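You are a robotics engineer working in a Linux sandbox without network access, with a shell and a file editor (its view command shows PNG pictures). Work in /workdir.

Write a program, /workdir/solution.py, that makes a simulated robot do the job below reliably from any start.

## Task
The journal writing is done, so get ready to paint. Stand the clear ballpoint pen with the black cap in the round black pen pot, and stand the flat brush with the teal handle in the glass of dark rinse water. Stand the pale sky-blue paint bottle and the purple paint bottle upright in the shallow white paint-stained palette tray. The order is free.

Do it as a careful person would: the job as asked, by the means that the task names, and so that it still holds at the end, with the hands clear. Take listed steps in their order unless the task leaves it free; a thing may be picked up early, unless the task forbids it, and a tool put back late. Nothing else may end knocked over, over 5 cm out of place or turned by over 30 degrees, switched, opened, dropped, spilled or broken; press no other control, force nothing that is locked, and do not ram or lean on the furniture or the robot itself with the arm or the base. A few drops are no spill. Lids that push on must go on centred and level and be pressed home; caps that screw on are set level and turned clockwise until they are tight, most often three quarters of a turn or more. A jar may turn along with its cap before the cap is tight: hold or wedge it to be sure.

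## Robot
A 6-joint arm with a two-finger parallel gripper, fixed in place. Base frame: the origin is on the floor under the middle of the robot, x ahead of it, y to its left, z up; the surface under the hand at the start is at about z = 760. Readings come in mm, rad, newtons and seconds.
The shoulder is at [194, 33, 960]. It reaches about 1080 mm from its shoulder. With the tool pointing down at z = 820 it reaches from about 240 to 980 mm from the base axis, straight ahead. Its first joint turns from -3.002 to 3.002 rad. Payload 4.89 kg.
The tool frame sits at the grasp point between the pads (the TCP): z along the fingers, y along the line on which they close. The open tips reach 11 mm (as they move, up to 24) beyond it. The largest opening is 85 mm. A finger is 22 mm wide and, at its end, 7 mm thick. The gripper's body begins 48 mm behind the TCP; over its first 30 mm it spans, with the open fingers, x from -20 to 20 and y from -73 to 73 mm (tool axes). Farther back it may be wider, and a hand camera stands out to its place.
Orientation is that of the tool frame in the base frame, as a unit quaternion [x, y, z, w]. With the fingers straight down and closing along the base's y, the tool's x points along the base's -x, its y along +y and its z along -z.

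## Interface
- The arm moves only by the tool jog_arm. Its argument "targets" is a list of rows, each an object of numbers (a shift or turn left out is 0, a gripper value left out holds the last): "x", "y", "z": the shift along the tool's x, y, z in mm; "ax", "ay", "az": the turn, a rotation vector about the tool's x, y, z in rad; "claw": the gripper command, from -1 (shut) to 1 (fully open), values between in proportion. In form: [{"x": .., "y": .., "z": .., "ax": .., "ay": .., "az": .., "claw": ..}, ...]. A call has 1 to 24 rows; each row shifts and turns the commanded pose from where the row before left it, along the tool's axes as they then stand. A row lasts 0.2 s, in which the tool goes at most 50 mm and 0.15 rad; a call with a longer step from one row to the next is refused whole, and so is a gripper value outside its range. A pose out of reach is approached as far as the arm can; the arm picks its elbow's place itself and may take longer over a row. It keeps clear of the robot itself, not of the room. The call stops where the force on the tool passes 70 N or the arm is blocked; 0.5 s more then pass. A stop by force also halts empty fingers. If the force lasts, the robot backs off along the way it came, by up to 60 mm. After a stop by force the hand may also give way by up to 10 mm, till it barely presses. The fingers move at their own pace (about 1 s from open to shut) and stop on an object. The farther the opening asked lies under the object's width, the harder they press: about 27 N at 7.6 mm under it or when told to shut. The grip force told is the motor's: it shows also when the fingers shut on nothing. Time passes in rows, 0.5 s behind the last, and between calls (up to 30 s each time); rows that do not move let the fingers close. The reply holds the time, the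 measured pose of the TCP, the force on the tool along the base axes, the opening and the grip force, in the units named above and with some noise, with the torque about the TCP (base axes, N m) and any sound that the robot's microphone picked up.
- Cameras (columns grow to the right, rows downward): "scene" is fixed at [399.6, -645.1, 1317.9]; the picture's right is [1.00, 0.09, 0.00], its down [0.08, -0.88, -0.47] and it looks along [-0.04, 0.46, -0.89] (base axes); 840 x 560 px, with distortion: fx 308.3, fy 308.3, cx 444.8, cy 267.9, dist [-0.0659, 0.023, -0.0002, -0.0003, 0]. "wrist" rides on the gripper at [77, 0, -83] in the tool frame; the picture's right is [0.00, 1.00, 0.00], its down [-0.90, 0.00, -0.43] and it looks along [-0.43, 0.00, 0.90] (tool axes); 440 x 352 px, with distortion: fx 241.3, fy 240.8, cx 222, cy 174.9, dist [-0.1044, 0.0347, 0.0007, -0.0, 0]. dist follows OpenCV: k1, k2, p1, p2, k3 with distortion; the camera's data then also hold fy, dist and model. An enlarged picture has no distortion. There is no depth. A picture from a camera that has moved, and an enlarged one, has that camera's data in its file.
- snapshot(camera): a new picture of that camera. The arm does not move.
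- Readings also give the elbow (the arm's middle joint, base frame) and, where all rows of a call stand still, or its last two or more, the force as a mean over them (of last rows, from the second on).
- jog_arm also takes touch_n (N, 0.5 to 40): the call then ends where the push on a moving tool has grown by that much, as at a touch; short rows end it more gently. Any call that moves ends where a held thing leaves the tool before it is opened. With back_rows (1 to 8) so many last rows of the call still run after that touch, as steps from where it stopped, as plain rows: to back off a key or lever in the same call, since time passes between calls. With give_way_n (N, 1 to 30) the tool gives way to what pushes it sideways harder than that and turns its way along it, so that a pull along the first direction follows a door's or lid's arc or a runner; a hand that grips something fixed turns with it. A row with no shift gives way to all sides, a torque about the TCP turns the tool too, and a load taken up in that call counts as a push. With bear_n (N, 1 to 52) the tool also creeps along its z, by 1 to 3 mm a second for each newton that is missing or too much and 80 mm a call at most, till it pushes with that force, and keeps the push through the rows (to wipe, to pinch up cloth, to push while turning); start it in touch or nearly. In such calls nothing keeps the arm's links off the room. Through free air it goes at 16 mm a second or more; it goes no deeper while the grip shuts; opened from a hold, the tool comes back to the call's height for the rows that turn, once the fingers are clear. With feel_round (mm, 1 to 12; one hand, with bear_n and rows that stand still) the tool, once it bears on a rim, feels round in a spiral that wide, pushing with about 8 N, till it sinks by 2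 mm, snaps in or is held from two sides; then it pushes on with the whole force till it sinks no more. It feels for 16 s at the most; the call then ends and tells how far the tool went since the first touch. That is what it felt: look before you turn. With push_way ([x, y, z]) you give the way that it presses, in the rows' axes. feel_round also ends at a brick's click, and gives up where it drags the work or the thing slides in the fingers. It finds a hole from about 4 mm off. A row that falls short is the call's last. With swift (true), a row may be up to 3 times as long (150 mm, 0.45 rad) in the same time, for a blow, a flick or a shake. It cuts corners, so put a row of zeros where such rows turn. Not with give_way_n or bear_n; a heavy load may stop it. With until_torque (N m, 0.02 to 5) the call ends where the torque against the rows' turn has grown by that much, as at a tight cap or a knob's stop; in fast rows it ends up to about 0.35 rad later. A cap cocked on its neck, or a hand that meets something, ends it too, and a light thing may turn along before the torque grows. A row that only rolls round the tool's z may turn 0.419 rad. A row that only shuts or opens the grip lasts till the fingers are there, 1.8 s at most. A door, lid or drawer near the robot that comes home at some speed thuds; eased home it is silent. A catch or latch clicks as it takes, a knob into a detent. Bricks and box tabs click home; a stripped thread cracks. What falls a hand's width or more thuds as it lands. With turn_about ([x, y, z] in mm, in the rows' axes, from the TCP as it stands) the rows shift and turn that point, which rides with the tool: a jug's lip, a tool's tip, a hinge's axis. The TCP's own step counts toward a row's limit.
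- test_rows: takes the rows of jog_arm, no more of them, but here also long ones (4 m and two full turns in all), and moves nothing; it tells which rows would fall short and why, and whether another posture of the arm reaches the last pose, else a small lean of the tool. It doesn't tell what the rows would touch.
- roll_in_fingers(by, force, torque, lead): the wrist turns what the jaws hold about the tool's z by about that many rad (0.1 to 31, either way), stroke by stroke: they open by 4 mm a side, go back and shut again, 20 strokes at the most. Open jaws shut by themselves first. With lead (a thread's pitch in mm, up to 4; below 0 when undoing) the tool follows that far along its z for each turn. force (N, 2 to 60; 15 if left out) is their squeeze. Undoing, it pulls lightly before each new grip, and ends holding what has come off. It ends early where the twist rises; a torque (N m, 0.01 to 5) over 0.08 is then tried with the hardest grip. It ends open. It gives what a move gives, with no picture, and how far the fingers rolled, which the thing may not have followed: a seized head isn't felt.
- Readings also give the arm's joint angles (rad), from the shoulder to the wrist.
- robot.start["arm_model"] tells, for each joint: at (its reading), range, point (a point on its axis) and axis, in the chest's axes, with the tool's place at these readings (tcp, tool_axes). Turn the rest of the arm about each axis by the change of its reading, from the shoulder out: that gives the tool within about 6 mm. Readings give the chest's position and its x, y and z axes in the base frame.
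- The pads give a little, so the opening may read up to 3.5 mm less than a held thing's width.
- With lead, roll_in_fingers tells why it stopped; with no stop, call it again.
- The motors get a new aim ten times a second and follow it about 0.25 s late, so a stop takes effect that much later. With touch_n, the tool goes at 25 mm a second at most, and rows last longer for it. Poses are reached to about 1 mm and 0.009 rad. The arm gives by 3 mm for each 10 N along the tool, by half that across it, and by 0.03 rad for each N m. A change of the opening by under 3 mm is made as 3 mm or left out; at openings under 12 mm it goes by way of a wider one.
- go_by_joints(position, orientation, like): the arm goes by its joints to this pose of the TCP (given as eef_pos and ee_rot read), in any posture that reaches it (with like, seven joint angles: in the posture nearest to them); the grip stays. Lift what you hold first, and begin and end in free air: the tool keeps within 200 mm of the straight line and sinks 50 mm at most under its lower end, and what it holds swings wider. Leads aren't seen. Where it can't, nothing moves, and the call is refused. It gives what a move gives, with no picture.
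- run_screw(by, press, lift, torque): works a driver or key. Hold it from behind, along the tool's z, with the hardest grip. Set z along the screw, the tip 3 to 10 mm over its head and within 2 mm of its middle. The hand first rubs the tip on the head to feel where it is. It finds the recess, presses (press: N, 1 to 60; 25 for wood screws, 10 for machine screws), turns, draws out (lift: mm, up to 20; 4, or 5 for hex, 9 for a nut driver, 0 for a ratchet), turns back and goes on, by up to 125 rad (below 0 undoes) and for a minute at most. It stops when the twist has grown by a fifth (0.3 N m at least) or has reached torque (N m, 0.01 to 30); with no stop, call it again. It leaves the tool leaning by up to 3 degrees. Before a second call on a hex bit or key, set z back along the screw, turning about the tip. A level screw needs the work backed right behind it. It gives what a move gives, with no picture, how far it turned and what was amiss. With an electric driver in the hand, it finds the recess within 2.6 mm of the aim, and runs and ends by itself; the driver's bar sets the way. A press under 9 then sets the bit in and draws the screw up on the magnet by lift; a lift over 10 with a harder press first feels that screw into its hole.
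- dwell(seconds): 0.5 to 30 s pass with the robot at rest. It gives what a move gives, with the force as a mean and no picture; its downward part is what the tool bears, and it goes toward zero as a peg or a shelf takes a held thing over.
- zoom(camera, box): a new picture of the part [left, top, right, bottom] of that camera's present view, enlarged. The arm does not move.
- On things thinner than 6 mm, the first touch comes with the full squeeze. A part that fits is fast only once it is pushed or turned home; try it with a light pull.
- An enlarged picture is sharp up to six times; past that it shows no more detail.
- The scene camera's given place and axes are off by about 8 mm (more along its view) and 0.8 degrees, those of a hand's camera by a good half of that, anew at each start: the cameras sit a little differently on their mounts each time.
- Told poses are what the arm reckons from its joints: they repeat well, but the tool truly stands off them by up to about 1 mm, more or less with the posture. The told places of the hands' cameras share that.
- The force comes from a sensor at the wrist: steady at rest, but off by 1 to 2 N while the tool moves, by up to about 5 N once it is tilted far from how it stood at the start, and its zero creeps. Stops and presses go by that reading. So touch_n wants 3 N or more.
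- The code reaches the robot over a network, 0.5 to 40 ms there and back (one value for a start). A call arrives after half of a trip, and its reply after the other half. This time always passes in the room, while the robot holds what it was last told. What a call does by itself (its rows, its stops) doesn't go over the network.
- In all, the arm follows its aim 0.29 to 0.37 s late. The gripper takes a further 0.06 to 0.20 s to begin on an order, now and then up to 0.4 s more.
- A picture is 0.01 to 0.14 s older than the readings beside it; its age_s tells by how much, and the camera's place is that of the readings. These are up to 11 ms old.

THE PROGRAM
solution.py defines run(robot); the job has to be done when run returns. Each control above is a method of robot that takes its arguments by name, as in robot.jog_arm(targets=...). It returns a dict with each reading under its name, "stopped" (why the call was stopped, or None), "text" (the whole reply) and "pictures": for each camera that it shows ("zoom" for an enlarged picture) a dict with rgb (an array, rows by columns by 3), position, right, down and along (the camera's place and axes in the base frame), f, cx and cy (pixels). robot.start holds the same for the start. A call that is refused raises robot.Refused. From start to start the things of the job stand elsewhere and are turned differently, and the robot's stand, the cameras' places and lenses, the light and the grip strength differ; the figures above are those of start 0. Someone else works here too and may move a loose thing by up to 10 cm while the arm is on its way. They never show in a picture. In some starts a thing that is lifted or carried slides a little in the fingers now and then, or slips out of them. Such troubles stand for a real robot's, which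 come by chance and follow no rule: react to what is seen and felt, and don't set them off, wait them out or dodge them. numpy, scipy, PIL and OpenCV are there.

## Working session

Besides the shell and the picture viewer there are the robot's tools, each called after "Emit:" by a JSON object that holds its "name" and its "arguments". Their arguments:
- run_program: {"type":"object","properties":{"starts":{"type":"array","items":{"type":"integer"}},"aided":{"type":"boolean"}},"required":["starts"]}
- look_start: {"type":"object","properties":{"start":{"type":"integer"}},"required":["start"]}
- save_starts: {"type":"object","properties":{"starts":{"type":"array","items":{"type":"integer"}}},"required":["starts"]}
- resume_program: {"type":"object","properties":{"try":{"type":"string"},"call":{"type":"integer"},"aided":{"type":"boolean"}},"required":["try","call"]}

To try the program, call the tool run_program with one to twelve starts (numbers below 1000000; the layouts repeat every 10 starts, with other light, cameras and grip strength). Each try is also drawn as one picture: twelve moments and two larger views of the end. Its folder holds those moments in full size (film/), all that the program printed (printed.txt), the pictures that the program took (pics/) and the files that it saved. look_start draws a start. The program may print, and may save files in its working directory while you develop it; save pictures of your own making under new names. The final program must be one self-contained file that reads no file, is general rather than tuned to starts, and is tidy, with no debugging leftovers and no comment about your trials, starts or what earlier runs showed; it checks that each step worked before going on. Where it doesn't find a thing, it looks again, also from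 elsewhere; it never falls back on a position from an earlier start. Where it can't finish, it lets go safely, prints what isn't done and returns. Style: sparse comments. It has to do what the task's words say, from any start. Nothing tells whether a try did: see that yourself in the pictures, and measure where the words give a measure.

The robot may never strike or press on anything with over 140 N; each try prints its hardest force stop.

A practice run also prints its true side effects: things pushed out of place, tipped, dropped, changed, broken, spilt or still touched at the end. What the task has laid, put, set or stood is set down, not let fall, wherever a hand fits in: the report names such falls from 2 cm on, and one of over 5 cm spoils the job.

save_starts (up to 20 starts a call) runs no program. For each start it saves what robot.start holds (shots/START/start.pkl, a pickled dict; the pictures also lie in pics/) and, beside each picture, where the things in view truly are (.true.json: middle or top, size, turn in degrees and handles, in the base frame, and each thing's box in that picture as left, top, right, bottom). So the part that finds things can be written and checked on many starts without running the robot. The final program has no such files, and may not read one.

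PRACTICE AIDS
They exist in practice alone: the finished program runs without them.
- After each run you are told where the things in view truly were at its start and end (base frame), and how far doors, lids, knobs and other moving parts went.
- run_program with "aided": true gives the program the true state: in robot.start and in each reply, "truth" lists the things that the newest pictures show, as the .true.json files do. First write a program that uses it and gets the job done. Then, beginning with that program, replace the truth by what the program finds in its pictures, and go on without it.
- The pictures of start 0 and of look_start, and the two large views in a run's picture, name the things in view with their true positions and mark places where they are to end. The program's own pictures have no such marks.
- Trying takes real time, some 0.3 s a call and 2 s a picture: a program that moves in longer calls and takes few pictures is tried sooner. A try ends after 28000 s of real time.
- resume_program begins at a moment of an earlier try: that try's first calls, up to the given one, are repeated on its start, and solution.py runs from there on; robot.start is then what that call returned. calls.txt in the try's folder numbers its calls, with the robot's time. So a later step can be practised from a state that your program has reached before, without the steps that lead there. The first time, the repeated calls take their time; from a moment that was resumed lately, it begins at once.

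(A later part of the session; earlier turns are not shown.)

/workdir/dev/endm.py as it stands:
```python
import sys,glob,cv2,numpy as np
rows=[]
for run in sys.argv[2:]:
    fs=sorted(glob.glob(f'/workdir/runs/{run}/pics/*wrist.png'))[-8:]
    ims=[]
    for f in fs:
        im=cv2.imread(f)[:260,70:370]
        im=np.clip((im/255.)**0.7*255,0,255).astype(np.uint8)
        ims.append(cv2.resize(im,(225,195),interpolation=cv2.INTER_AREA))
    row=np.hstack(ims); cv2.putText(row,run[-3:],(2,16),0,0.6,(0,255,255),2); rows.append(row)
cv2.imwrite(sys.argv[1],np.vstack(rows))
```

Emit:
{"name": "run_program", "arguments": {"starts": [410,411,412,413,414,415,416,417,418,419]}}

```text
start 410: the program ran to its end; ended at 367 s after 254 calls; force stops 0; side effects: none; picture: runs/043_start410/film.png
truly, at the start (base frame, mm): ballpoint pen middle [363.0, -661.0, 768.0], turned -175.0 degrees; pen pot middle [161.0, -467.0, 809.0], turned -179.0 degrees; flat brush middle [14.0, -586.0, 765.0], turned 49.0 degrees; rinse glass middle [424.0, -341.0, 800.0], turned 29.0 degrees; paint bottle middle [867.0, -438.0, 807.0], turned 37.0 degrees; palette tray top [606.0, -57.0, 764.0], turned -112.0 degrees; paint bottle middle [869.0, -473.0, 807.0], turned -73.0 degrees; pebble picture offcut middle [718.0, -202.0, 764.0], its own corners [[713.0, -180.0, 764.0], [700.0, -189.0, 764.0], [723.0, -223.0, 763.0], [736.0, -214.0, 764.0]], 100% lying open; palette tray middle [606.0, -57.0, 769.0], turned -112.0 degrees; cream paper sheet middle [781.0, -198.0, 763.0], its own corners [[776.0, -102.0, 763.0], [687.0, -181.0, 763.0], [786.0, -293.0, 763.0], [876.0, -214.0, 763.0]], 100% lying open; night picture middle [788.0, -209.0, 764.0], its own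 corners [[798.0, -171.0, 764.0], [749.0, -205.0, 764.0], [777.0, -246.0, 764.0], [827.0, -212.0, 764.0]], 100% lying open; tree picture middle [805.0, -251.0, 765.0], its own corners [[872.0, -219.0, 764.0], [748.0, -203.0, 764.0], [738.0, -282.0, 763.0], [862.0, -299.0, 766.0]], 100% lying open; lake picture middle [844.0, -284.0, 765.0], its own corners [[890.0, -249.0, 764.0], [795.0, -254.0, 764.0], [798.0, -319.0, 764.0], [893.0, -314.0, 764.0]], 100% lying open; grey paper scrap middle [847.0, -289.0, 764.0], its own corners [[861.0, -229.0, 764.0], [786.0, -296.0, 764.0], [833.0, -348.0, 764.0], [907.0, -281.0, 764.0]], 100% lying open; blue paint flip lid middle [867.0, -438.0, 859.0], turned to -0.0 degrees (shut 0.0, open 150.0); white paper sheet middle [866.0, -305.0, 763.0], its own corners [[892.0, -219.0, 763.0], [779.0, -283.0, 764.0], [840.0, -391.0, 763.0], [954.0, -327.0, 763.0]], 100% lying open
truly, at the end (base frame, mm): ballpoint pen middle [156.0, -471.0, 823.0], turned -113.0 degrees; pen pot middle [161.0, -467.0, 809.0], turned -179.0 degrees; flat brush middle [452.0, -324.0, 844.0], turned -144.0 degrees; rinse glass middle [424.0, -341.0, 800.0], turned 29.0 degrees; paint bottle middle [620.0, -21.0, 808.0], turned 60.0 degrees; palette tray top [606.0, -57.0, 764.0], turned -112.0 degrees; paint bottle middle [590.0, -94.0, 808.0], turned 39.0 degrees; pen cap middle [128.0, -499.0, 879.0], turned -113.0 degrees; paint towel middle [333.0, -798.0, 774.0], its own corners [[364.0, -690.0, 766.0], [353.0, -693.0, 772.0], [343.0, -685.0, 776.0], [368.0, -695.0, 783.0]], 27% lying open; kraft art board middle [125.0, -839.0, 761.0], turned -42.0 degrees
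truly, parts that move: blue paint flip lid turns from 0 (shut) to 150 (open) degrees: -0 at the start, -0 to 0.1 on the way, -0 at the end; journal front pages turns from 0 (shut) to 183 (open) degrees: 180.8 at the start, 180.8 to 180.8 on the way, 180.8 at the end; pink clip jaw turns from 0 (shut) to 34 (open) degrees: 11.9 at the start, 11.9 to 11.9 on the way, 11.9 at the end; pink paint flip lid turns from 0 (shut) to 150 (open) degrees: -0 at the start, -0 to -0 on the way, -0 at the end; purple paint flip lid turns from 0 (shut) to 150 (open) degrees: -0 at the start, -0 to 0.1 on the way, -0 at the end; written journal page turns from 0 (shut) to 181 (open) degrees: -0 at the start, -0 to -0 on the way, -0 at the end; stamp case lid turns from 0 (shut) to 175 (open) degrees: -0 at the start, -0 to -0 on the way, -0 at the end; blank journal page turns from 0 (shut) to 181 (open) degrees: -0 at the start, -0 to -0 on the way, -0 at the end
Done: the pen, the brush and both bottles are in their places.

start 411: the program ran to its end; ended at 372 s after 271 calls; force stops 0; side effects: none; picture: runs/043_start411/film.png
truly, at the start (base frame, mm): ballpoint pen middle [327.0, -696.0, 768.0], turned -175.0 degrees; pen pot middle [45.0, -702.0, 809.0], turned -79.0 degrees; flat brush middle [148.0, -469.0, 765.0], turned -25.0 degrees; rinse glass middle [385.0, -358.0, 800.0], turned -10.0 degrees; paint bottle middle [832.0, -474.0, 807.0], turned 37.0 degrees; palette tray top [574.0, -59.0, 764.0], turned 139.0 degrees; paint bottle middle [833.0, -508.0, 807.0], turned -73.0 degrees; pebble picture offcut middle [683.0, -237.0, 764.0], its own corners [[678.0, -216.0, 764.0], [665.0, -225.0, 764.0], [687.0, -258.0, 763.0], [700.0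, -249.0, 764.0]], 100% lying open; palette tray middle [574.0, -59.0, 769.0], turned 139.0 degrees; cream paper sheet middle [746.0, -233.0, 763.0], its own corners [[741.0, -137.0, 763.0], [651.0, -216.0, 763.0], [750.0, -329.0, 763.0], [840.0, -249.0, 763.0]], 100% lying open; night picture middle [752.0, -244.0, 764.0], its own corners [[763.0, -206.0, 764.0], [714.0, -241.0, 764.0], [742.0, -282.0, 764.0], [791.0, -247.0, 764.0]], 100% lying open; tree picture middle [770.0, -286.0, 765.0], its own corners [[837.0, -255.0, 764.0], [713.0, -238.0, 764.0], [703.0, -318.0, 763.0], [826.0, -334.0, 766.0]], 100% lying open
truly, at the end (base frame, mm): ballpoint pen middle [40.0, -700.0, 823.0], turned 128.0 degrees; pen pot middle [45.0, -702.0, 809.0], turned -79.0 degrees; flat brush middle [377.0, -389.0, 845.0], turned 79.0 degrees; rinse glass middle [385.0, -358.0, 800.0], turned -10.0 degrees; paint bottle middle [603.0, -84.0, 808.0], turned 63.0 degrees; palette tray top [574.0, -59.0, 764.0], turned 139.0 degrees; paint bottle middle [549.0, -29.0, 808.0], turned -22.0 degrees; pen cap middle [3.0, -684.0, 878.0], turned 128.0 degrees; kraft art board middle [90.0, -875.0, 761.0], turned -42.0 degrees; paint towel middle [298.0, -834.0, 774.0], its own corners [[329.0, -726.0, 766.0], [318.0, -728.0, 772.0], [307.0, -720.0, 776.0], [332.0, -731.0, 783.0]], 27% lying open; wooden stamp middle [-10.0, -1008.0, 773.0], turned -138.0 degrees; wooden stamp middle [43.0, -1061.0, 773.0], turned -131.0 degrees
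truly, parts that move: blue paint flip lid turns from 0 (shut) to 150 (open) degrees: -0 at the start, -0 to 0.2 on the way, -0 at the end; pink paint flip lid turns from 0 (shut) to 150 (open) degrees: -0 at the start, -0 to -0 on the way, -0 at the end; pink clip jaw turns from 0 (shut) to 34 (open) degrees: 11.9 at the start, 11.9 to 11.9 on the way, 11.9 at the end; purple paint flip lid turns from 0 (shut) to 150 (open) degrees: -0 at the start, -0 to 0.3 on the way, -0 at the end; journal front pages turns from 0 (shut) to 183 (open) degrees: 180.8 at the start, 180.8 to 180.8 on the way, 180.8 at the end; written journal page turns from 0 (shut) to 181 (open) degrees: -0 at the start, -0 to -0 on the way, -0 at the end; stamp case lid turns from 0 (shut) to 175 (open) degrees: -0 at the start, -0 to -0 on the way, -0 at the end
the purple has slid to its thin end
Done: the pen, the brush and both bottles are in their places.

start 412: the program ran to its end; ended at 393 s after 276 calls; force stops 0; side effects: none; picture: runs/043_start412/film.png
truly, at the start (base frame, mm): ballpoint pen middle [724.0, -261.0, 768.0], turned -130.0 degrees; pen pot middle [455.0, -536.0, 809.0], turned 73.0 degrees; flat brush middle [494.0, -277.0, 765.0], turned -174.0 degrees; rinse glass middle [417.0, -156.0, 800.0], turned 93.0 degrees; paint bottle middle [923.0, 253.0, 807.0], turned 82.0 degrees; palette tray top [449.0, 186.0, 764.0], turned -106.0 degrees; paint bottle middle [949.0, 230.0, 807.0], turned -28.0 degrees; palette tray middle [449.0, 186.0, 769.0], turned -106.0 degrees; pebble picture offcut middle [650.0, 315.0, 764.0], its own corners [[632.0, 327.0, 764.0], [629.0, 311.0, 764.0], [668.0, 303.0, 763.0], [671.0, 319.0, 764.0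]], 100% lying open; cream paper sheet middle [692.0, 362.0, 763.0], its own corners [[621.0, 427.0, 763.0], [614.0, 307.0, 763.0], [763.0, 298.0, 763.0], [771.0, 418.0, 763.0]], 100% lying open
truly, at the end (base frame, mm): ballpoint pen middle [449.0, -536.0, 823.0], turned 166.0 degrees; pen pot middle [455.0, -536.0, 809.0], turned 73.0 degrees; flat brush middle [441.0, -134.0, 844.0], turned -136.0 degrees; rinse glass middle [417.0, -156.0, 800.0], turned 93.0 degrees; paint bottle middle [460.0, 225.0, 808.0], turned 165.0 degrees; paint bottle middle [438.0, 150.0, 808.0], turned 98.0 degrees; pen cap middle [409.0, -541.0, 878.0], turned 166.0 degrees; kraft art board middle [682.0, -555.0, 761.0], turned 3.0 degrees; wooden stamp middle [705.0, -720.0, 773.0], turned -93.0 degrees; wooden stamp middle [780.0, -720.0, 773.0], turned -86.0 degrees; paint towel middle [800.0, -379.0, 774.0], its own corners [[745.0, -281.0, 766.0], [740.0, -290.0, 772.0], [727.0, -292.0, 776.0], [752.0, -282.0, 783.0]], 27% lying open
truly, parts that move: journal front pages turns from 0 (shut) to 183 (open) degrees: 180.8 at the start, 180.8 to 180.8 on the way, 180.8 at the end; blue paint flip lid turns from 0 (shut) to 150 (open) degrees: -0 at the start, -0 to 0.2 on the way, -0 at the end; purple paint flip lid turns from 0 (shut) to 150 (open) degrees: -0 at the start, -0 to 0.2 on the way, -0 at the end; pink paint flip lid turns from 0 (shut) to 150 (open) degrees: -0 at the start, -0 to -0 on the way, -0 at the end; pink clip jaw turns from 0 (shut) to 34 (open) degrees: 11.9 at the start, 11.9 to 11.9 on the way, 11.9 at the end; written journal page turns from 0 (shut) to 181 (open) degrees: -0 at the start, -0 to -0 on the way, -0 at the end; stamp case lid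 turns from 0 (shut) to 175 (open) degrees: -0 at the start, -0 to -0 on the way, -0 at the end; blank journal page turns from 0 (shut) to 181 (open) degrees: -0 at the start, -0 to -0 on the way, -0 at the end
the blue has slid to its thin end
the blue slipped out of the fingers; looking for it
Done: the pen, the brush and both bottles are in their places.

start 413: the program ran to its end; ended at 358 s after 260 calls; force stops 0; side effects: none; picture: runs/043_start413/film.png
truly, at the start (base frame, mm): ballpoint pen middle [674.0, -311.0, 768.0], turned -130.0 degrees; pen pot middle [538.0, -468.0, 811.0], turned 95.0 degrees; flat brush middle [337.0, -472.0, 765.0], turned 104.0 degrees; rinse glass middle [511.0, -118.0, 800.0], turned 74.0 degrees; paint bottle middle [873.0, 203.0, 807.0], turned 82.0 degrees; palette tray top [382.0, 81.0, 764.0], turned 79.0 degrees; paint bottle middle [899.0, 180.0, 807.0], turned -28.0 degrees; palette tray middle [382.0, 81.0, 769.0], turned 79.0 degrees; pebble picture offcut middle [600.0, 265.0, 764.0], its own corners [[582.0, 277.0, 764.0], [579.0, 261.0, 764.0], [618.0, 253.0, 763.0], [621.0, 269.0, 764.0]], 100% lying open; journal front pages middle [747.0, -71.0, 771.0], turned to 180.8 degrees (shut 0.0, open 183.0); pink clip jaw middle [821.0, 24.0, 783.0], turned to 11.9 degrees (shut 0.0, open 34.0); cream paper sheet middle [642.0, 312.0, 763.0], its own corners [[571.0, 377.0, 763.0], [564.0, 257.0, 763.0], [713.0, 248.0, 763.0], [721.0, 368.0, 763.0]], 100% lying open; night picture middle [655.0, 309.0, 764.0], its own corners [[635.0, 343.0, 764.0], [625.0, 284.0, 764.0], [674.0, 275.0, 764.0], [685.0, 334.0, 764.0]], 100% lying open; blue paint flip lid middle [873.0, 203.0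, 859.0], turned to -0.0 degrees (shut 0.0, open 150.0); tree picture middle [697.0, 292.0, 765.0], its own corners [[722.0, 361.0, 764.0], [623.0, 285.0, 764.0], [672.0, 222.0, 763.0], [771.0, 298.0, 766.0]], 100% lying open; pink clip middle [823.0, 25.0, 771.0], turned -136.0 degrees
truly, at the end (base frame, mm): ballpoint pen middle [531.0, -466.0, 824.0], turned -128.0 degrees; pen pot middle [538.0, -468.0, 811.0], turned 95.0 degrees; paint bottle middle [391.0, 114.0, 808.0], turned 59.0 degrees; paint bottle middle [371.0, 44.0, 808.0], turned -76.0 degrees; pen cap middle [490.0, -476.0, 879.0], turned -128.0 degrees; kraft art board middle [632.0, -605.0, 761.0], turned 3.0 degrees; paint towel middle [750.0, -429.0, 774.0], its own corners [[695.0, -331.0, 766.0], [690.0, -340.0, 772.0], [677.0, -342.0, 776.0], [702.0, -332.0, 783.0]], 27% lying open; wooden stamp middle [655.0, -770.0, 773.0], turned -93.0 degrees; wooden stamp middle [730.0, -770.0, 773.0], turned -86.0 degrees; heat tool switch middle [898.0, -638.0, 812.0], slid to 0.0 (shut 0.0, open 12.0); heat tool middle [874.0, -650.0, 784.0], turned -152.0 degrees
truly, parts that move: journal front pages turns from 0 (shut) to 183 (open) degrees: 180.8 at the start, 180.8 to 180.8 on the way, 180.8 at the end; pink clip jaw turns from 0 (shut) to 34 (open) degrees: 11.9 at the start, 11.9 to 11.9 on the way, 11.9 at the end; blue paint flip lid turns from 0 (shut) to 150 (open) degrees: -0 at the start, -0 to 0.7 on the way, -0 at the end; purple paint flip lid turns from 0 (shut) to 150 (open) degrees: -0 at the start, -0 to -0 on the way, -0 at the end; pink paint flip lid turns from 0 (shut) to 150 (open) degrees: -0 at the start, -0 to -0 on the way, -0 at the end; written journal page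 turns from 0 (shut) to 181 (open) degrees: -0 at the start, -0 to -0 on the way, -0 at the end; blank journal page turns from 0 (shut) to 181 (open) degrees: -0 at the start, -0 to -0 on the way, -0 at the end; stamp case lid turns from 0 (shut) to 175 (open) degrees: -0 at the start, -0 to -0 on the way, -0 at the end
Done: the pen, the brush and both bottles are in their places.

start 414: the program ran to its end; ended at 471 s after 337 calls; force stops 0; side effects: none; picture: runs/043_start414/film.png
truly, at the start (base frame, mm): ballpoint pen middle [363.0, -661.0, 768.0], turned -175.0 degrees; pen pot middle [87.0, -699.0, 809.0], turned 104.0 degrees; flat brush middle [81.0, -558.0, 765.0], turned 49.0 degrees; rinse glass middle [270.0, -349.0, 800.0], turned 21.0 degrees; paint bottle middle [867.0, -438.0, 807.0], turned 37.0 degrees; palette tray top [625.0, -34.0, 764.0], turned -84.0 degrees; paint bottle middle [869.0, -473.0, 807.0], turned -73.0 degrees; journal front pages middle [585.0, -543.0, 771.0], turned to 180.8 degrees (shut 0.0, open 183.0); pen cap middle [295.0, -669.0, 769.0], turned -175.0 degrees; written journal page middle [547.0, -672.0, 775.0], turned to -0.0 degrees (shut 0.0, open 181.0)
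truly, at the end (base frame, mm): ballpoint pen middle [82.0, -696.0, 823.0], turned 130.0 degrees; pen pot middle [87.0, -699.0, 809.0], turned 104.0 degrees; flat brush middle [296.0, -331.0, 845.0], turned -147.0 degrees; rinse glass middle [270.0, -349.0, 800.0], turned 21.0 degrees; paint bottle middle [630.0, -68.0, 808.0], turned 53.0 degrees; palette tray top [625.0, -34.0, 764.0], turned -84.0 degrees; paint bottle middle [622.0, 7.0, 808.0], turned -42.0 degrees; pen cap middle [46.0, -680.0, 878.0], turned 130.0 degrees; kraft art board middle [125.0, -839.0, 761.0], turned -42.0 degrees; paint towel middle [333.0, -798.0, 774.0], its own corners [[364.0, -690.0, 766.0], [353.0, -693.0, 772.0], [343.0, -685.0, 776.0], [368.0, -695.0, 783.0]], 27% lying open; wooden stamp middle [25.0, -972.0, 773.0], turned -138.0 degrees; wooden stamp middle [78.0, -1025.0, 773.0], turned -131.0 degrees; wooden stamp middle [11.0, -1057.0, 773.0], turned -129.0 degrees; heat tool middle [265.0, -1043.0, 784.0], turned 163.0 degrees
truly, parts that move: journal front pages turns from 0 (shut) to 183 (open) degrees: 180.8 at the start, 180.8 to 180.8 on the way, 180.8 at the end; written journal page turns from 0 (shut) to 181 (open) degrees: -0 at the start, -0 to -0 on the way, -0 at the end; blue paint flip lid turns from 0 (shut) to 150 (open) degrees: -0 at the start, -0 to 1 on the way, -0 at the end; pink clip jaw turns from 0 (shut) to 34 (open) degrees: 11.9 at the start, 11.9 to 11.9 on the way, 11.9 at the end; pink paint flip lid turns from 0 (shut) to 150 (open) degrees: -0 at the start, -0 to -0 on the way, -0 at the end; purple paint flip lid turns from 0 (shut) to 150 (open) degrees: -0 at the start, -0 to -0 on the way, -0 at the end; blank journal page turns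 from 0 (shut) to 181 (open) degrees: -0 at the start, -0 to -0 on the way, -0 at the end; stamp case lid turns from 0 (shut) to 175 (open) degrees: -0 at the start, -0 to -0 on the way, -0 at the end
the brush slipped out of the fingers; looking for it
the brush slipped out of the fingers; looking for it
there is no way for the arm
Done: the pen, the brush and both bottles are in their places.

start 415: the program ran to its end; ended at 367 s after 254 calls; force stops 0; side effects: none; picture: runs/043_start415/film.png
truly, at the start (base frame, mm): ballpoint pen middle [674.0, -211.0, 768.0], turned -130.0 degrees; pen pot middle [368.0, -457.0, 809.0], turned 174.0 degrees; flat brush middle [391.0, -219.0, 765.0], turned -127.0 degrees; rinse glass middle [490.0, 86.0, 800.0], turned -87.0 degrees; paint bottle middle [873.0, 303.0, 807.0], turned 82.0 degrees; palette tray top [434.0, 318.0, 764.0], turned -82.0 degrees; paint bottle middle [898.0, 280.0, 807.0], turned -28.0 degrees; palette tray middle [434.0, 318.0, 769.0], turned -82.0 degrees
truly, at the end (base frame, mm): ballpoint pen middle [363.0, -457.0, 823.0], turned 153.0 degrees; pen pot middle [368.0, -457.0, 809.0], turned 174.0 degrees; flat brush middle [492.0, 118.0, 844.0], turned -95.0 degrees; rinse glass middle [490.0, 86.0, 800.0], turned -87.0 degrees; paint bottle middle [430.0, 356.0, 808.0], turned 130.0 degrees; palette tray top [434.0, 318.0, 764.0], turned -82.0 degrees; paint bottle middle [440.0, 281.0, 808.0], turned 85.0 degrees; pen cap middle [323.0, -456.0, 879.0], turned 153.0 degrees; kraft art board middle [632.0, -505.0, 761.0], turned 3.0 degrees; wooden stamp middle [655.0, -670.0, 773.0], turned -93.0 degrees
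truly, parts that move: journal front pages turns from 0 (shut) to 183 (open) degrees: 180.8 at the start, 180.8 to 180.8 on the way, 180.8 at the end; written journal page turns from 0 (shut) to 181 (open) degrees: -0 at the start, -0 to -0 on the way, -0 at the end; blue paint flip lid turns from 0 (shut) to 150 (open) degrees: -0 at the start, -0 to 0.1 on the way, -0 at the end; pink paint flip lid turns from 0 (shut) to 150 (open) degrees: -0 at the start, -0 to -0 on the way, -0 at the end; purple paint flip lid turns from 0 (shut) to 150 (open) degrees: -0 at the start, -0 to 0.2 on the way, -0 at the end; pink clip jaw turns from 0 (shut) to 34 (open) degrees: 11.9 at the start, 11.9 to 11.9 on the way, 11.9 at the end; stamp case lid turns from 0 (shut) to 175 (open) degrees: -0 at the start, -0 to -0 on the way, -0 at the end; heat tool switch slides from 0 (shut) to 12 (open) mm: 0 at the start, 0 to 0 on the way, 0 at the end
Done: the pen, the brush and both bottles are in their places.

start 416: the program ran to its end; ended at 350 s after 259 calls; force stops 0; side effects: none; picture: runs/043_start416/film.png
truly, at the start (base frame, mm): ballpoint pen middle [674.0, -261.0, 768.0], turned -130.0 degrees; pen pot middle [439.0, -506.0, 809.0], turned 111.0 degrees; flat brush middle [559.0, -395.0, 765.0], turned 92.0 degrees; rinse glass middle [540.0, -70.0, 800.0], turned 61.0 degrees; paint bottle middle [873.0, 253.0, 807.0], turned 82.0 degrees; palette tray top [382.0, -22.0, 764.0], turned -86.0 degrees; pen cap middle [631.0, -315.0, 769.0], turned -130.0 degrees
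truly, at the end (base frame, mm): ballpoint pen middle [433.0, -505.0, 823.0], turned -169.0 degrees; pen pot middle [439.0, -506.0, 809.0], turned 111.0 degrees; flat brush middle [552.0, -100.0, 844.0], turned 112.0 degrees; rinse glass middle [540.0, -70.0, 800.0], turned 61.0 degrees; paint bottle middle [379.0, -64.0, 808.0], turned -11.0 degrees; palette tray top [382.0, -22.0, 764.0], turned -86.0 degrees; paint bottle middle [376.0, 12.0, 808.0], turned -99.0 degrees; pen cap middle [393.0, -509.0, 879.0], turned -169.0 degrees; kraft art board middle [632.0, -555.0, 761.0], turned 3.0 degrees; wooden stamp middle [655.0, -720.0, 773.0], turned -93.0 degrees; paint towel middle [750.0, -379.0, 774.0], its own corners [[696.0, -281.0, 766.0], [690.0, -290.0, 772.0], [677.0, -292.0, 776.0], [702.0, -282.0, 783.0]], 27% lying open; wooden stamp middle [730.0, -720.0, 773.0], turned -86.0 degrees; wooden stamp middle [705.0, -790.0, 773.0], turned -84.0 degrees
truly, parts that move: journal front pages turns from 0 (shut) to 183 (open) degrees: 180.8 at the start, 180.8 to 180.8 on the way, 180.8 at the end; blue paint flip lid turns from 0 (shut) to 150 (open) degrees: -0 at the start, -0 to 0.7 on the way, -0 at the end; purple paint flip lid turns from 0 (shut) to 150 (open) degrees: -0 at the start, -0 to 0.1 on the way, -0 at the end; pink paint flip lid turns from 0 (shut) to 150 (open) degrees: -0 at the start, -0 to -0 on the way, -0 at the end; pink clip jaw turns from 0 (shut) to 34 (open) degrees: 11.9 at the start, 11.9 to 11.9 on the way, 11.9 at the end; written journal page turns from 0 (shut) to 181 (open) degrees: -0 at the start, -0 to -0 on the way, -0 at the end; stamp case lid turns from 0 (shut) to 175 (open) degrees: -0 at the start, -0 to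 -0 on the way, -0 at the end; heat tool switch slides from 0 (shut) to 12 (open) mm: 0 at the start, 0 to 0 on the way, 0 at the end
Done: the pen, the brush and both bottles are in their places.

start 417: the program ran to its end; ended at 360 s after 264 calls; force stops 0; side effects: none; picture: runs/043_start417/film.png
truly, at the start (base frame, mm): ballpoint pen middle [624.0, -261.0, 768.0], turned -130.0 degrees; pen pot middle [384.0, -568.0, 809.0], turned -1.0 degrees; flat brush middle [298.0, -370.0, 765.0], turned -75.0 degrees; rinse glass middle [348.0, -79.0, 800.0], turned 60.0 degrees; paint bottle middle [823.0, 253.0, 807.0], turned 82.0 degrees; palette tray top [386.0, 229.0, 764.0], turned -82.0 degrees; paint bottle middle [849.0, 230.0, 807.0], turned -28.0 degrees; pebble picture offcut middle [550.0, 315.0, 764.0], its own corners [[532.0, 327.0, 764.0], [529.0, 311.0, 764.0], [568.0, 303.0, 763.0], [571.0, 319.0, 764.0]], 100% lying open; cream paper sheet middle [592.0, 362.0, 763.0], its own corners [[521.0, 427.0, 763.0], [514.0, 307.0, 763.0], [663.0, 298.0, 763.0], [671.0, 418.0, 763.0]], 100% lying open; night picture middle [605.0, 359.0, 764.0], its own corners [[585.0, 393.0, 764.0], [575.0, 334.0, 764.0], [624.0, 325.0, 764.0], [635.0, 384.0, 764.0]], 100% lying open; palette tray middle [386.0, 229.0, 769.0], turned -82.0 degrees; tree picture middle [647.0, 342.0, 765.0], its own corners [[672.0, 411.0, 764.0], [573.0, 335.0, 764.0], [622.0, 272.0, 763.0], [721.0, 348.0, 766.0]], 100% lying open; lake picture middle [698.0, 346.0, 765.0], its own corners [[705.0, 403.0, 764.0], [642.0, 332.0, 764.0], [690.0, 289.0, 764.0], [754.0, 359.0, 764.0]], 100% lying open; grey paper scrap middle [703.0, 345.0, 764.0],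 its own corners [[671.0, 396.0, 764.0], [665.0, 297.0, 764.0], [735.0, 293.0, 764.0], [741.0, 393.0, 764.0]], 100% lying open; blue paint flip lid middle [823.0, 253.0, 859.0], turned to -0.0 degrees (shut 0.0, open 150.0); white paper sheet middle [728.0, 347.0, 763.0], its own corners [[686.0, 426.0, 763.0], [651.0, 301.0, 764.0], [771.0, 267.0, 763.0], [806.0, 392.0, 763.0]], 100% lying open
truly, at the end (base frame, mm): ballpoint pen middle [378.0, -567.0, 822.0], turned 162.0 degrees; pen pot middle [384.0, -568.0, 809.0], turned -1.0 degrees; flat brush middle [330.0, -106.0, 845.0], turned 50.0 degrees; rinse glass middle [348.0, -79.0, 800.0], turned 60.0 degrees; paint bottle middle [389.0, 183.0, 808.0], turned 49.0 degrees; palette tray top [386.0, 229.0, 764.0], turned -82.0 degrees; paint bottle middle [382.0, 268.0, 808.0], turned -42.0 degrees; pen cap middle [338.0, -566.0, 878.0], turned 162.0 degrees; kraft art board middle [582.0, -555.0, 761.0], turned 3.0 degrees; wooden stamp middle [605.0, -720.0, 773.0], turned -93.0 degrees; wooden stamp middle [680.0, -720.0, 773.0], turned -86.0 degrees; wooden stamp middle [655.0, -790.0, 773.0], turned -84.0 degrees; paint towel middle [700.0, -379.0, 774.0], its own corners [[645.0, -281.0, 766.0], [640.0, -290.0, 772.0], [627.0, -292.0, 776.0], [652.0, -282.0, 783.0]], 27% lying open
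truly, parts that move: blue paint flip lid turns from 0 (shut) to 150 (open) degrees: -0 at the start, -0 to 0.2 on the way, -0 at the end; journal front pages turns from 0 (shut) to 183 (open) degrees: 180.8 at the start, 180.8 to 180.8 on the way, 180.8 at the end; written journal page turns from 0 (shut) to 181 (open) degrees: -0 at the start, -0 to -0 on the way, -0 at the end; pink clip jaw turns from 0 (shut) to 34 (open) degrees: 11.9 at the start, 11.9 to 11.9 on the way, 11.9 at the end; purple paint flip lid turns from 0 (shut) to 150 (open) degrees: -0 at the start, -0 to 0.3 on the way, 0 at the end; pink paint flip lid turns from 0 (shut) to 150 (open) degrees: -0 at the start, -0 to -0 on the way, -0 at the end; stamp case lid turns from 0 (shut) to 175 (open) degrees: -0 at the start, -0 to -0 on the way, -0 at the end; heat tool switch slides from 0 (shut) to 12 (open) mm: 0 at the start, 0 to 0 on the way, 0 at the end
Done: the pen, the brush and both bottles are in their places.

start 418: the program ran to its end; ended at 369 s after 275 calls; force stops 0; side effects: none; picture: runs/043_start418/film.png
truly, at the start (base frame, mm): ballpoint pen middle [674.0, -311.0, 768.0], turned -130.0 degrees; pen pot middle [367.0, -571.0, 809.0], turned 104.0 degrees; flat brush middle [386.0, -468.0, 765.0], turned 168.0 degrees; rinse glass middle [487.0, -127.0, 800.0], turned 18.0 degrees; paint bottle middle [873.0, 203.0, 807.0], turned 82.0 degrees; palette tray top [439.0, 81.0, 764.0], turned -58.0 degrees; paint bottle middle [899.0, 180.0, 807.0], turned -28.0 degrees; pen cap middle [631.0, -365.0, 769.0], turned -130.0 degrees
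truly, at the end (base frame, mm): ballpoint pen middle [361.0, -568.0, 823.0], turned -163.0 degrees; pen pot middle [367.0, -571.0, 809.0], turned 104.0 degrees; flat brush middle [495.0, -158.0, 844.0], turned 105.0 degrees; rinse glass middle [487.0, -127.0, 800.0], turned 18.0 degrees; paint bottle middle [458.0, 49.0, 808.0], turned 170.0 degrees; palette tray top [439.0, 81.0, 764.0], turned -58.0 degrees; paint bottle middle [419.0, 114.0, 808.0], turned -175.0 degrees; pen cap middle [322.0, -565.0, 879.0], turned -163.0 degrees; kraft art board middle [632.0, -605.0, 761.0], turned 3.0 degrees; wooden stamp middle [655.0, -770.0, 773.0], turned -93.0 degrees
truly, parts that move: journal front pages turns from 0 (shut) to 183 (open) degrees: 180.8 at the start, 180.8 to 180.8 on the way, 180.8 at the end; pink clip jaw turns from 0 (shut) to 34 (open) degrees: 11.9 at the start, 11.9 to 11.9 on the way, 11.9 at the end; blue paint flip lid turns from 0 (shut) to 150 (open) degrees: -0 at the start, -0 to 0.5 on the way, -0 at the end; purple paint flip lid turns from 0 (shut) to 150 (open) degrees: -0 at the start, -0 to -0 on the way, -0 at the end; pink paint flip lid turns from 0 (shut) to 150 (open) degrees: -0 at the start, -0 to -0 on the way, -0 at the end; written journal page turns from 0 (shut) to 181 (open) degrees: -0 at the start, -0 to -0 on the way, -0 at the end; blank journal page turns from 0 (shut) to 181 (open) degrees: -0 at the start, -0 to -0 on the way, -0 at the end; stamp case lid turns from 0 (shut) to 175 (open) degrees: -0 at the start, -0 to -0 on the way, -0 at the end
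Done: the pen, the brush and both bottles are in their places.

start 419: the program ran to its end; ended at 372 s after 274 calls; force stops 0; side effects: none; picture: runs/043_start419/film.png
truly, at the start (base frame, mm): ballpoint pen middle [624.0, -261.0, 768.0], turned -130.0 degrees; pen pot middle [418.0, -598.0, 809.0], turned -79.0 degrees; flat brush middle [474.0, -198.0, 765.0], turned 78.0 degrees; rinse glass middle [456.0, -27.0, 800.0], turned 55.0 degrees; paint bottle middle [823.0, 253.0, 807.0], turned 82.0 degrees; palette tray top [361.0, 246.0, 764.0], turned -22.0 degrees; paint bottle middle [849.0, 230.0, 807.0], turned -28.0 degrees; blue paint flip lid middle [823.0, 253.0, 859.0], turned to -0.0 degrees (shut 0.0, open 150.0); paint bottle cap middle [823.0, 253.0, 848.0], turned 82.0 degrees; pebble picture offcut middle [550.0, 315.0, 764.0], its own corners [[532.0, 327.0, 764.0], [529.0, 311.0, 764.0], [568.0, 303.0, 763.0], [571.0, 319.0, 764.0]], 100% lying open; purple paint flip lid middle [849.0, 230.0, 859.0], turned to -0.0 degrees (shut 0.0, open 150.0); paint bottle cap middle [849.0, 230.0, 848.0], turned -28.0 degrees; tree picture middle [647.0, 342.0, 765.0], its own corners [[672.0, 411.0, 764.0], [573.0, 335.0, 764.0], [622.0, 272.0, 763.0], [721.0, 348.0, 766.0]], 100% lying open; night picture middle [605.0, 359.0, 764.0], its own corners [[585.0, 393.0, 764.0], [575.0, 334.0, 764.0], [624.0, 325.0, 764.0], [635.0, 384.0, 764.0]], 100% lying open; cream paper sheet middle [592.0, 362.0, 763.0], its own corners [[521.0, 427.0, 763.0], [514.0, 307.0, 763.0], [663.0, 298.0, 763.0], [671.0, 418.0, 763.0]], 100% lying open; pink paint flip lid middle [866.0, 199.0, 859.0], turned to -0.0 degrees (shut 0.0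, open 150.0)
truly, at the end (base frame, mm): ballpoint pen middle [412.0, -599.0, 823.0], turned 161.0 degrees; pen pot middle [418.0, -598.0, 809.0], turned -79.0 degrees; flat brush middle [470.0, 2.0, 845.0], turned -113.0 degrees; rinse glass middle [456.0, -27.0, 800.0], turned 55.0 degrees; paint bottle middle [396.0, 232.0, 808.0], turned 40.0 degrees; palette tray top [361.0, 246.0, 764.0], turned -22.0 degrees; paint bottle middle [325.0, 262.0, 808.0], turned 13.0 degrees; pen cap middle [373.0, -604.0, 878.0], turned 161.0 degrees; kraft art board middle [582.0, -555.0, 761.0], turned 3.0 degrees; wooden stamp middle [605.0, -720.0, 773.0], turned -93.0 degrees; wooden stamp middle [680.0, -720.0, 773.0], turned -86.0 degrees; wooden stamp middle [655.0, -790.0, 773.0], turned -84.0 degrees; paint towel middle [700.0, -379.0, 774.0], its own corners [[645.0, -281.0, 766.0], [640.0, -290.0, 772.0], [627.0, -292.0, 776.0], [652.0, -282.0, 783.0]], 27% lying open; wooden stamp middle [730.0, -790.0, 773.0], turned -98.0 degrees
truly, parts that move: blue paint flip lid turns from 0 (shut) to 150 (open) degrees: -0 at the start, -0 to 0.3 on the way, -0 at the end; purple paint flip lid turns from 0 (shut) to 150 (open) degrees: -0 at the start, -0 to 0.5 on the way, 0 at the end; pink paint flip lid turns from 0 (shut) to 150 (open) degrees: -0 at the start, -0 to -0 on the way, -0 at the end; journal front pages turns from 0 (shut) to 183 (open) degrees: 180.8 at the start, 180.8 to 180.8 on the way, 180.8 at the end; written journal page turns from 0 (shut) to 181 (open) degrees: -0 at the start, -0 to -0 on the way, -0 at the end; pink clip jaw turns from 0 (shut) to 34 (open) degrees: 11.9 at the start, 11.9 to 11.9 on the way, 11.9 at the end; stamp case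 lid turns from 0 (shut) to 175 (open) degrees: -0 at the start, -0 to -0 on the way, -0 at the end; heat tool switch slides from 0 (shut) to 12 (open) mm: 0 at the start, 0 to 0 on the way, 0 at the end
Done: the pen, the brush and both bottles are in their places.
```

```bash
cd /workdir/runs; python /workdir/dev/endm.py /tmp/e1.png 043_start41{0,1,2,3,4}; python /workdir/dev/endm.py /tmp/e2.png 043_start41{5,6,7,8,9}
python - <<'EOF'
import glob,cv2,numpy as np
fs=sorted(glob.glob('/workdir/runs/042_start406/pics/*wrist.png'))
print(len(fs),[f[-13:-10] for f in fs])
EOF
grep -n snapshot 042_start406/calls.txt | awk -F: '{print NR-1": "$2}' | sed -n 34,72p | tr '\n' ';'
md5sum /workdir/solution.py 043_start419/solution.py 042_start400/solution.py
```

```text
85 ['000', '005', '009', '014', '018', '023', '026', '030', '034', '038', '041', '045', '049', '055', '059', '063', '066', '070', '075', '080', '085', '088', '092', '097', '105', '112', '120', '124', '129', '133', '137', '140', '145', '153', '159', '167', '171', '175', '179', '182', '187', '196', '200', '205', '210', '214', '218', '223', '226', '229', '233', '238', '242', '246', '249', '252', '255', '259', '262', '265', '270', '279', '284', '287', '290', '294', '303', '308', '312', '316', '320', '324', '333', '337', '342', '349', '352', '356', '361', '365', '369', '373', '377', '381', '384']
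33: 134 174.8 s snapshot;34: 141 184.8 s snapshot;35: 145 187.3 s snapshot;36: 149 190.4 s snapshot;37: 152 201.1 s snapshot;38: 155 207.1 s snapshot;39: 159 213.0 s snapshot;40: 167 226.4 s snapshot;41: 171 231.2 s snapshot;42: 175 237.8 s snapshot;43: 180 243.7 s snapshot;44: 184 246.0 s snapshot;45: 188 248.8 s snapshot;46: 192 253.2 s snapshot;47: 195 256.1 s snapshot;48: 198 259.2 s snapshot;49: 202 265.5 s snapshot;50: 206 269.9 s snapshot;51: 210 279.1 s snapshot;52: 213 283.9 s snapshot;53: 216 286.9 s snapshot;54: 219 289.8 s snapshot;55: 222 294.3 s snapshot;56: 225 298.8 s snapshot;57: 228 301.7 s snapshot;58: 231 308.2 s snapshot;59: 235 314.0 s snapshot;60: 244 326.6 s snapshot;61: 248 331.0 s snapshot;62: 251 335.3 s snapshot;63: 254 338.6 s snapshot;64: 258 344.9 s snapshot;65: 266 358.1 s snapshot;66: 271 368.5 s snapshot;67: 274 372.0 s snapshot;68: 277 393.8 s snapshot;69: 281 403.9 s snapshot;70: 285 409.8 s snapshot;71: 293 424.3 s snapshot;6eed39e1aab89a7f28c199d08ac635ea  /workdir/solution.py
6eed39e1aab89a7f28c199d08ac635ea  043_start419/solution.py
6eed39e1aab89a7f28c199d08ac635ea  042_start400/solution.py
```

View /tmp/e1.png

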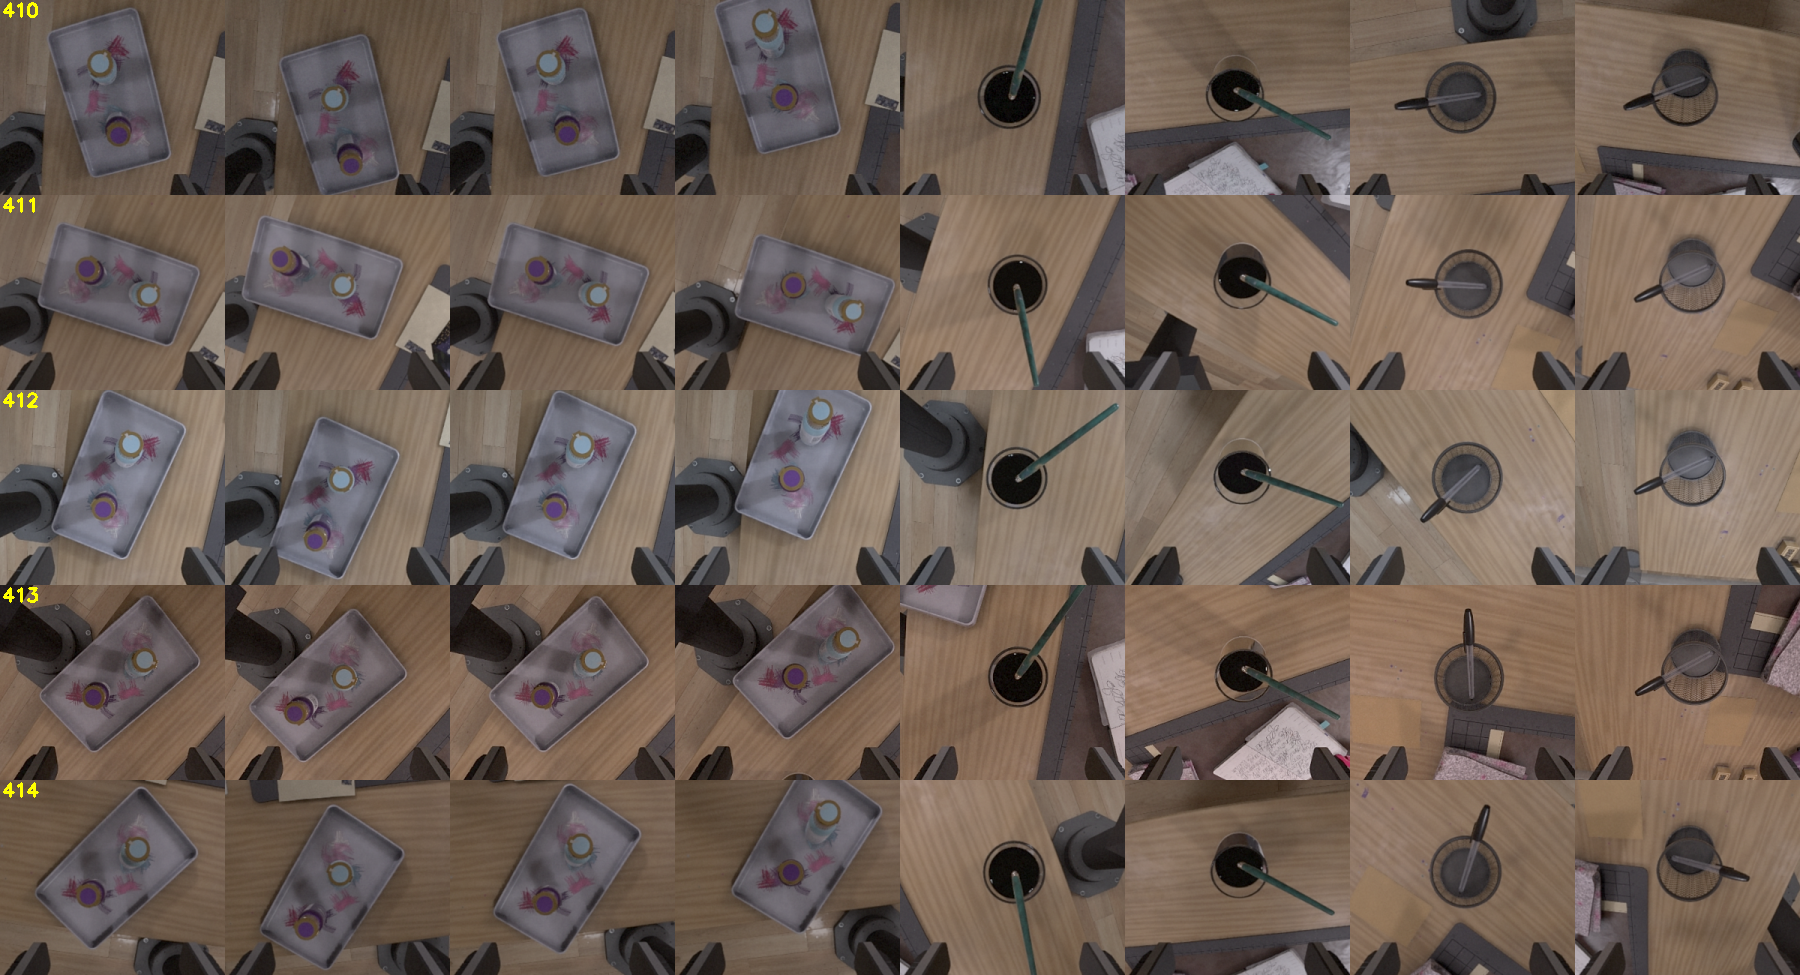

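View /tmp/e2.png

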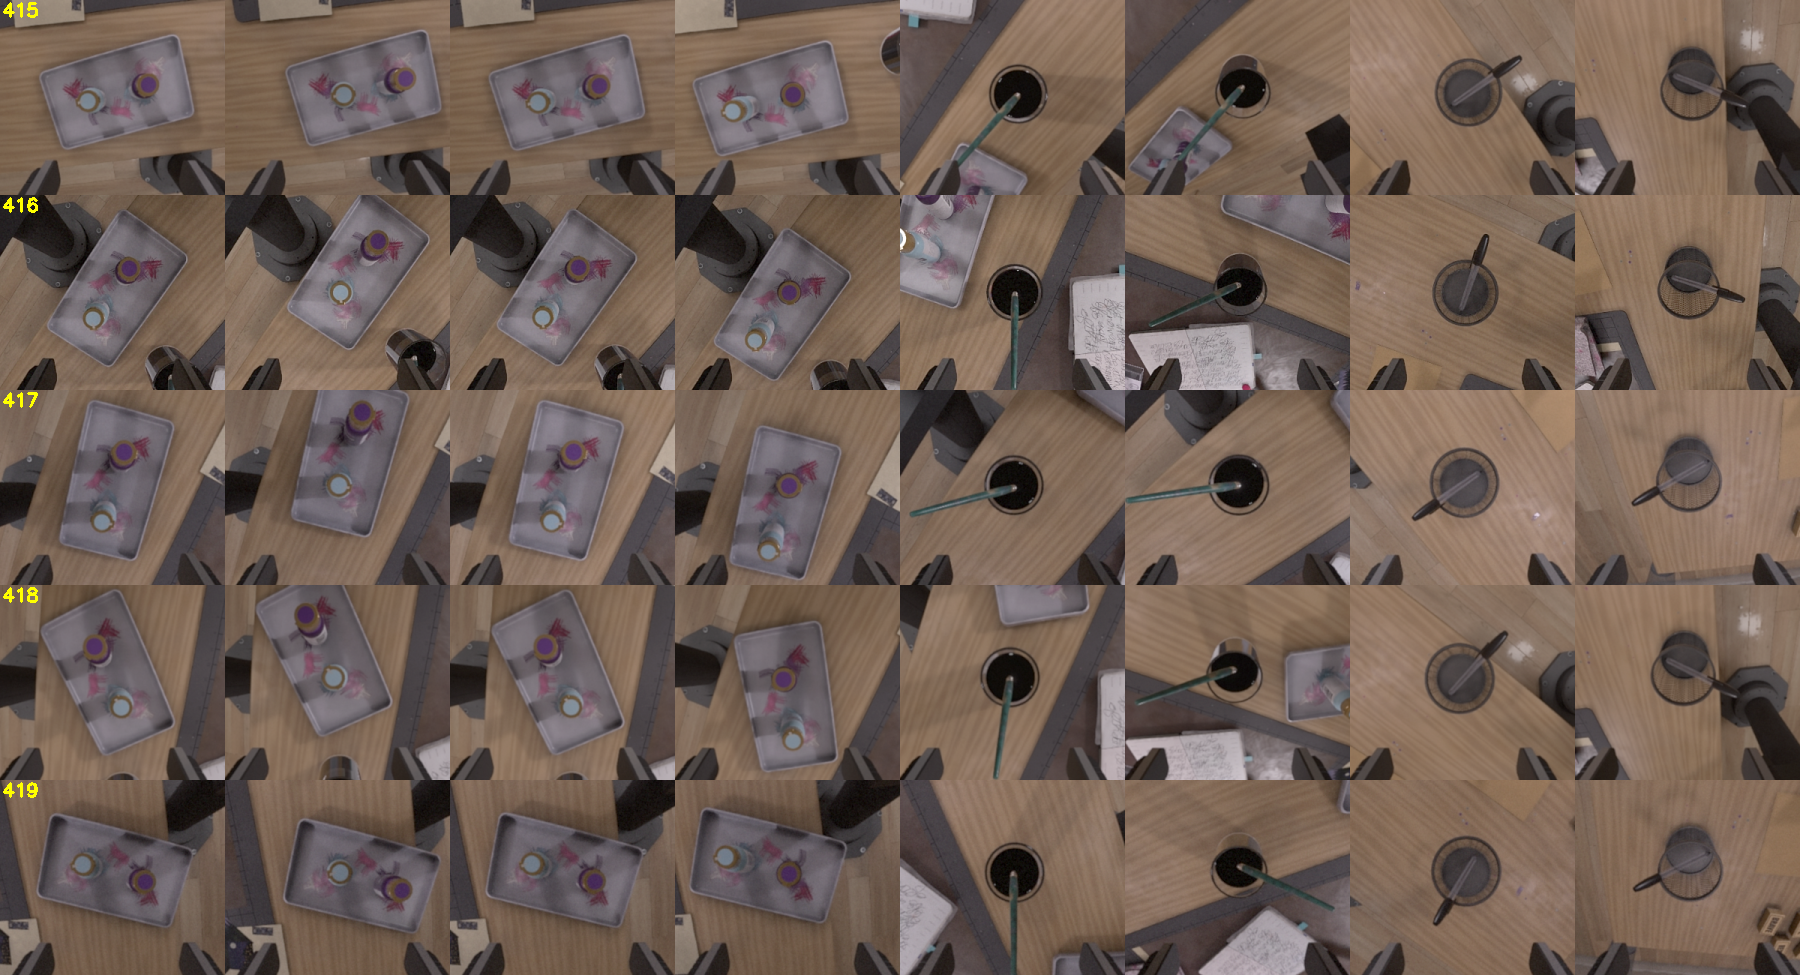

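```bash
cd /workdir/runs; python - <<'EOF'
import glob,cv2,numpy as np
def sheet(run,a,b,out):
    fs=sorted(glob.glob(f'/workdir/runs/{run}/pics/*wrist.png'))[a:b]
    ims=[]
    for k,f in enumerate(fs):
        im=cv2.imread(f); im=np.clip((im/255.)**0.7*255,0,255).astype(np.uint8)
        im=cv2.resize(im,(250,200),interpolation=cv2.INTER_AREA); cv2.putText(im,str(a+k),(2,16),0,0.6,(0,255,255),2); ims.append(im)
    while len(ims)%7: ims.append(np.zeros_like(ims[0]))
    cv2.imwrite(out,np.vstack([np.hstack(ims[i:i+7]) for i in range(0,len(ims),7)]))
sheet('042_start406',39,67,'/tmp/s1.png'); sheet('043_start414',37,65,'/tmp/s2.png')
EOF
```

```text
(no output)
```

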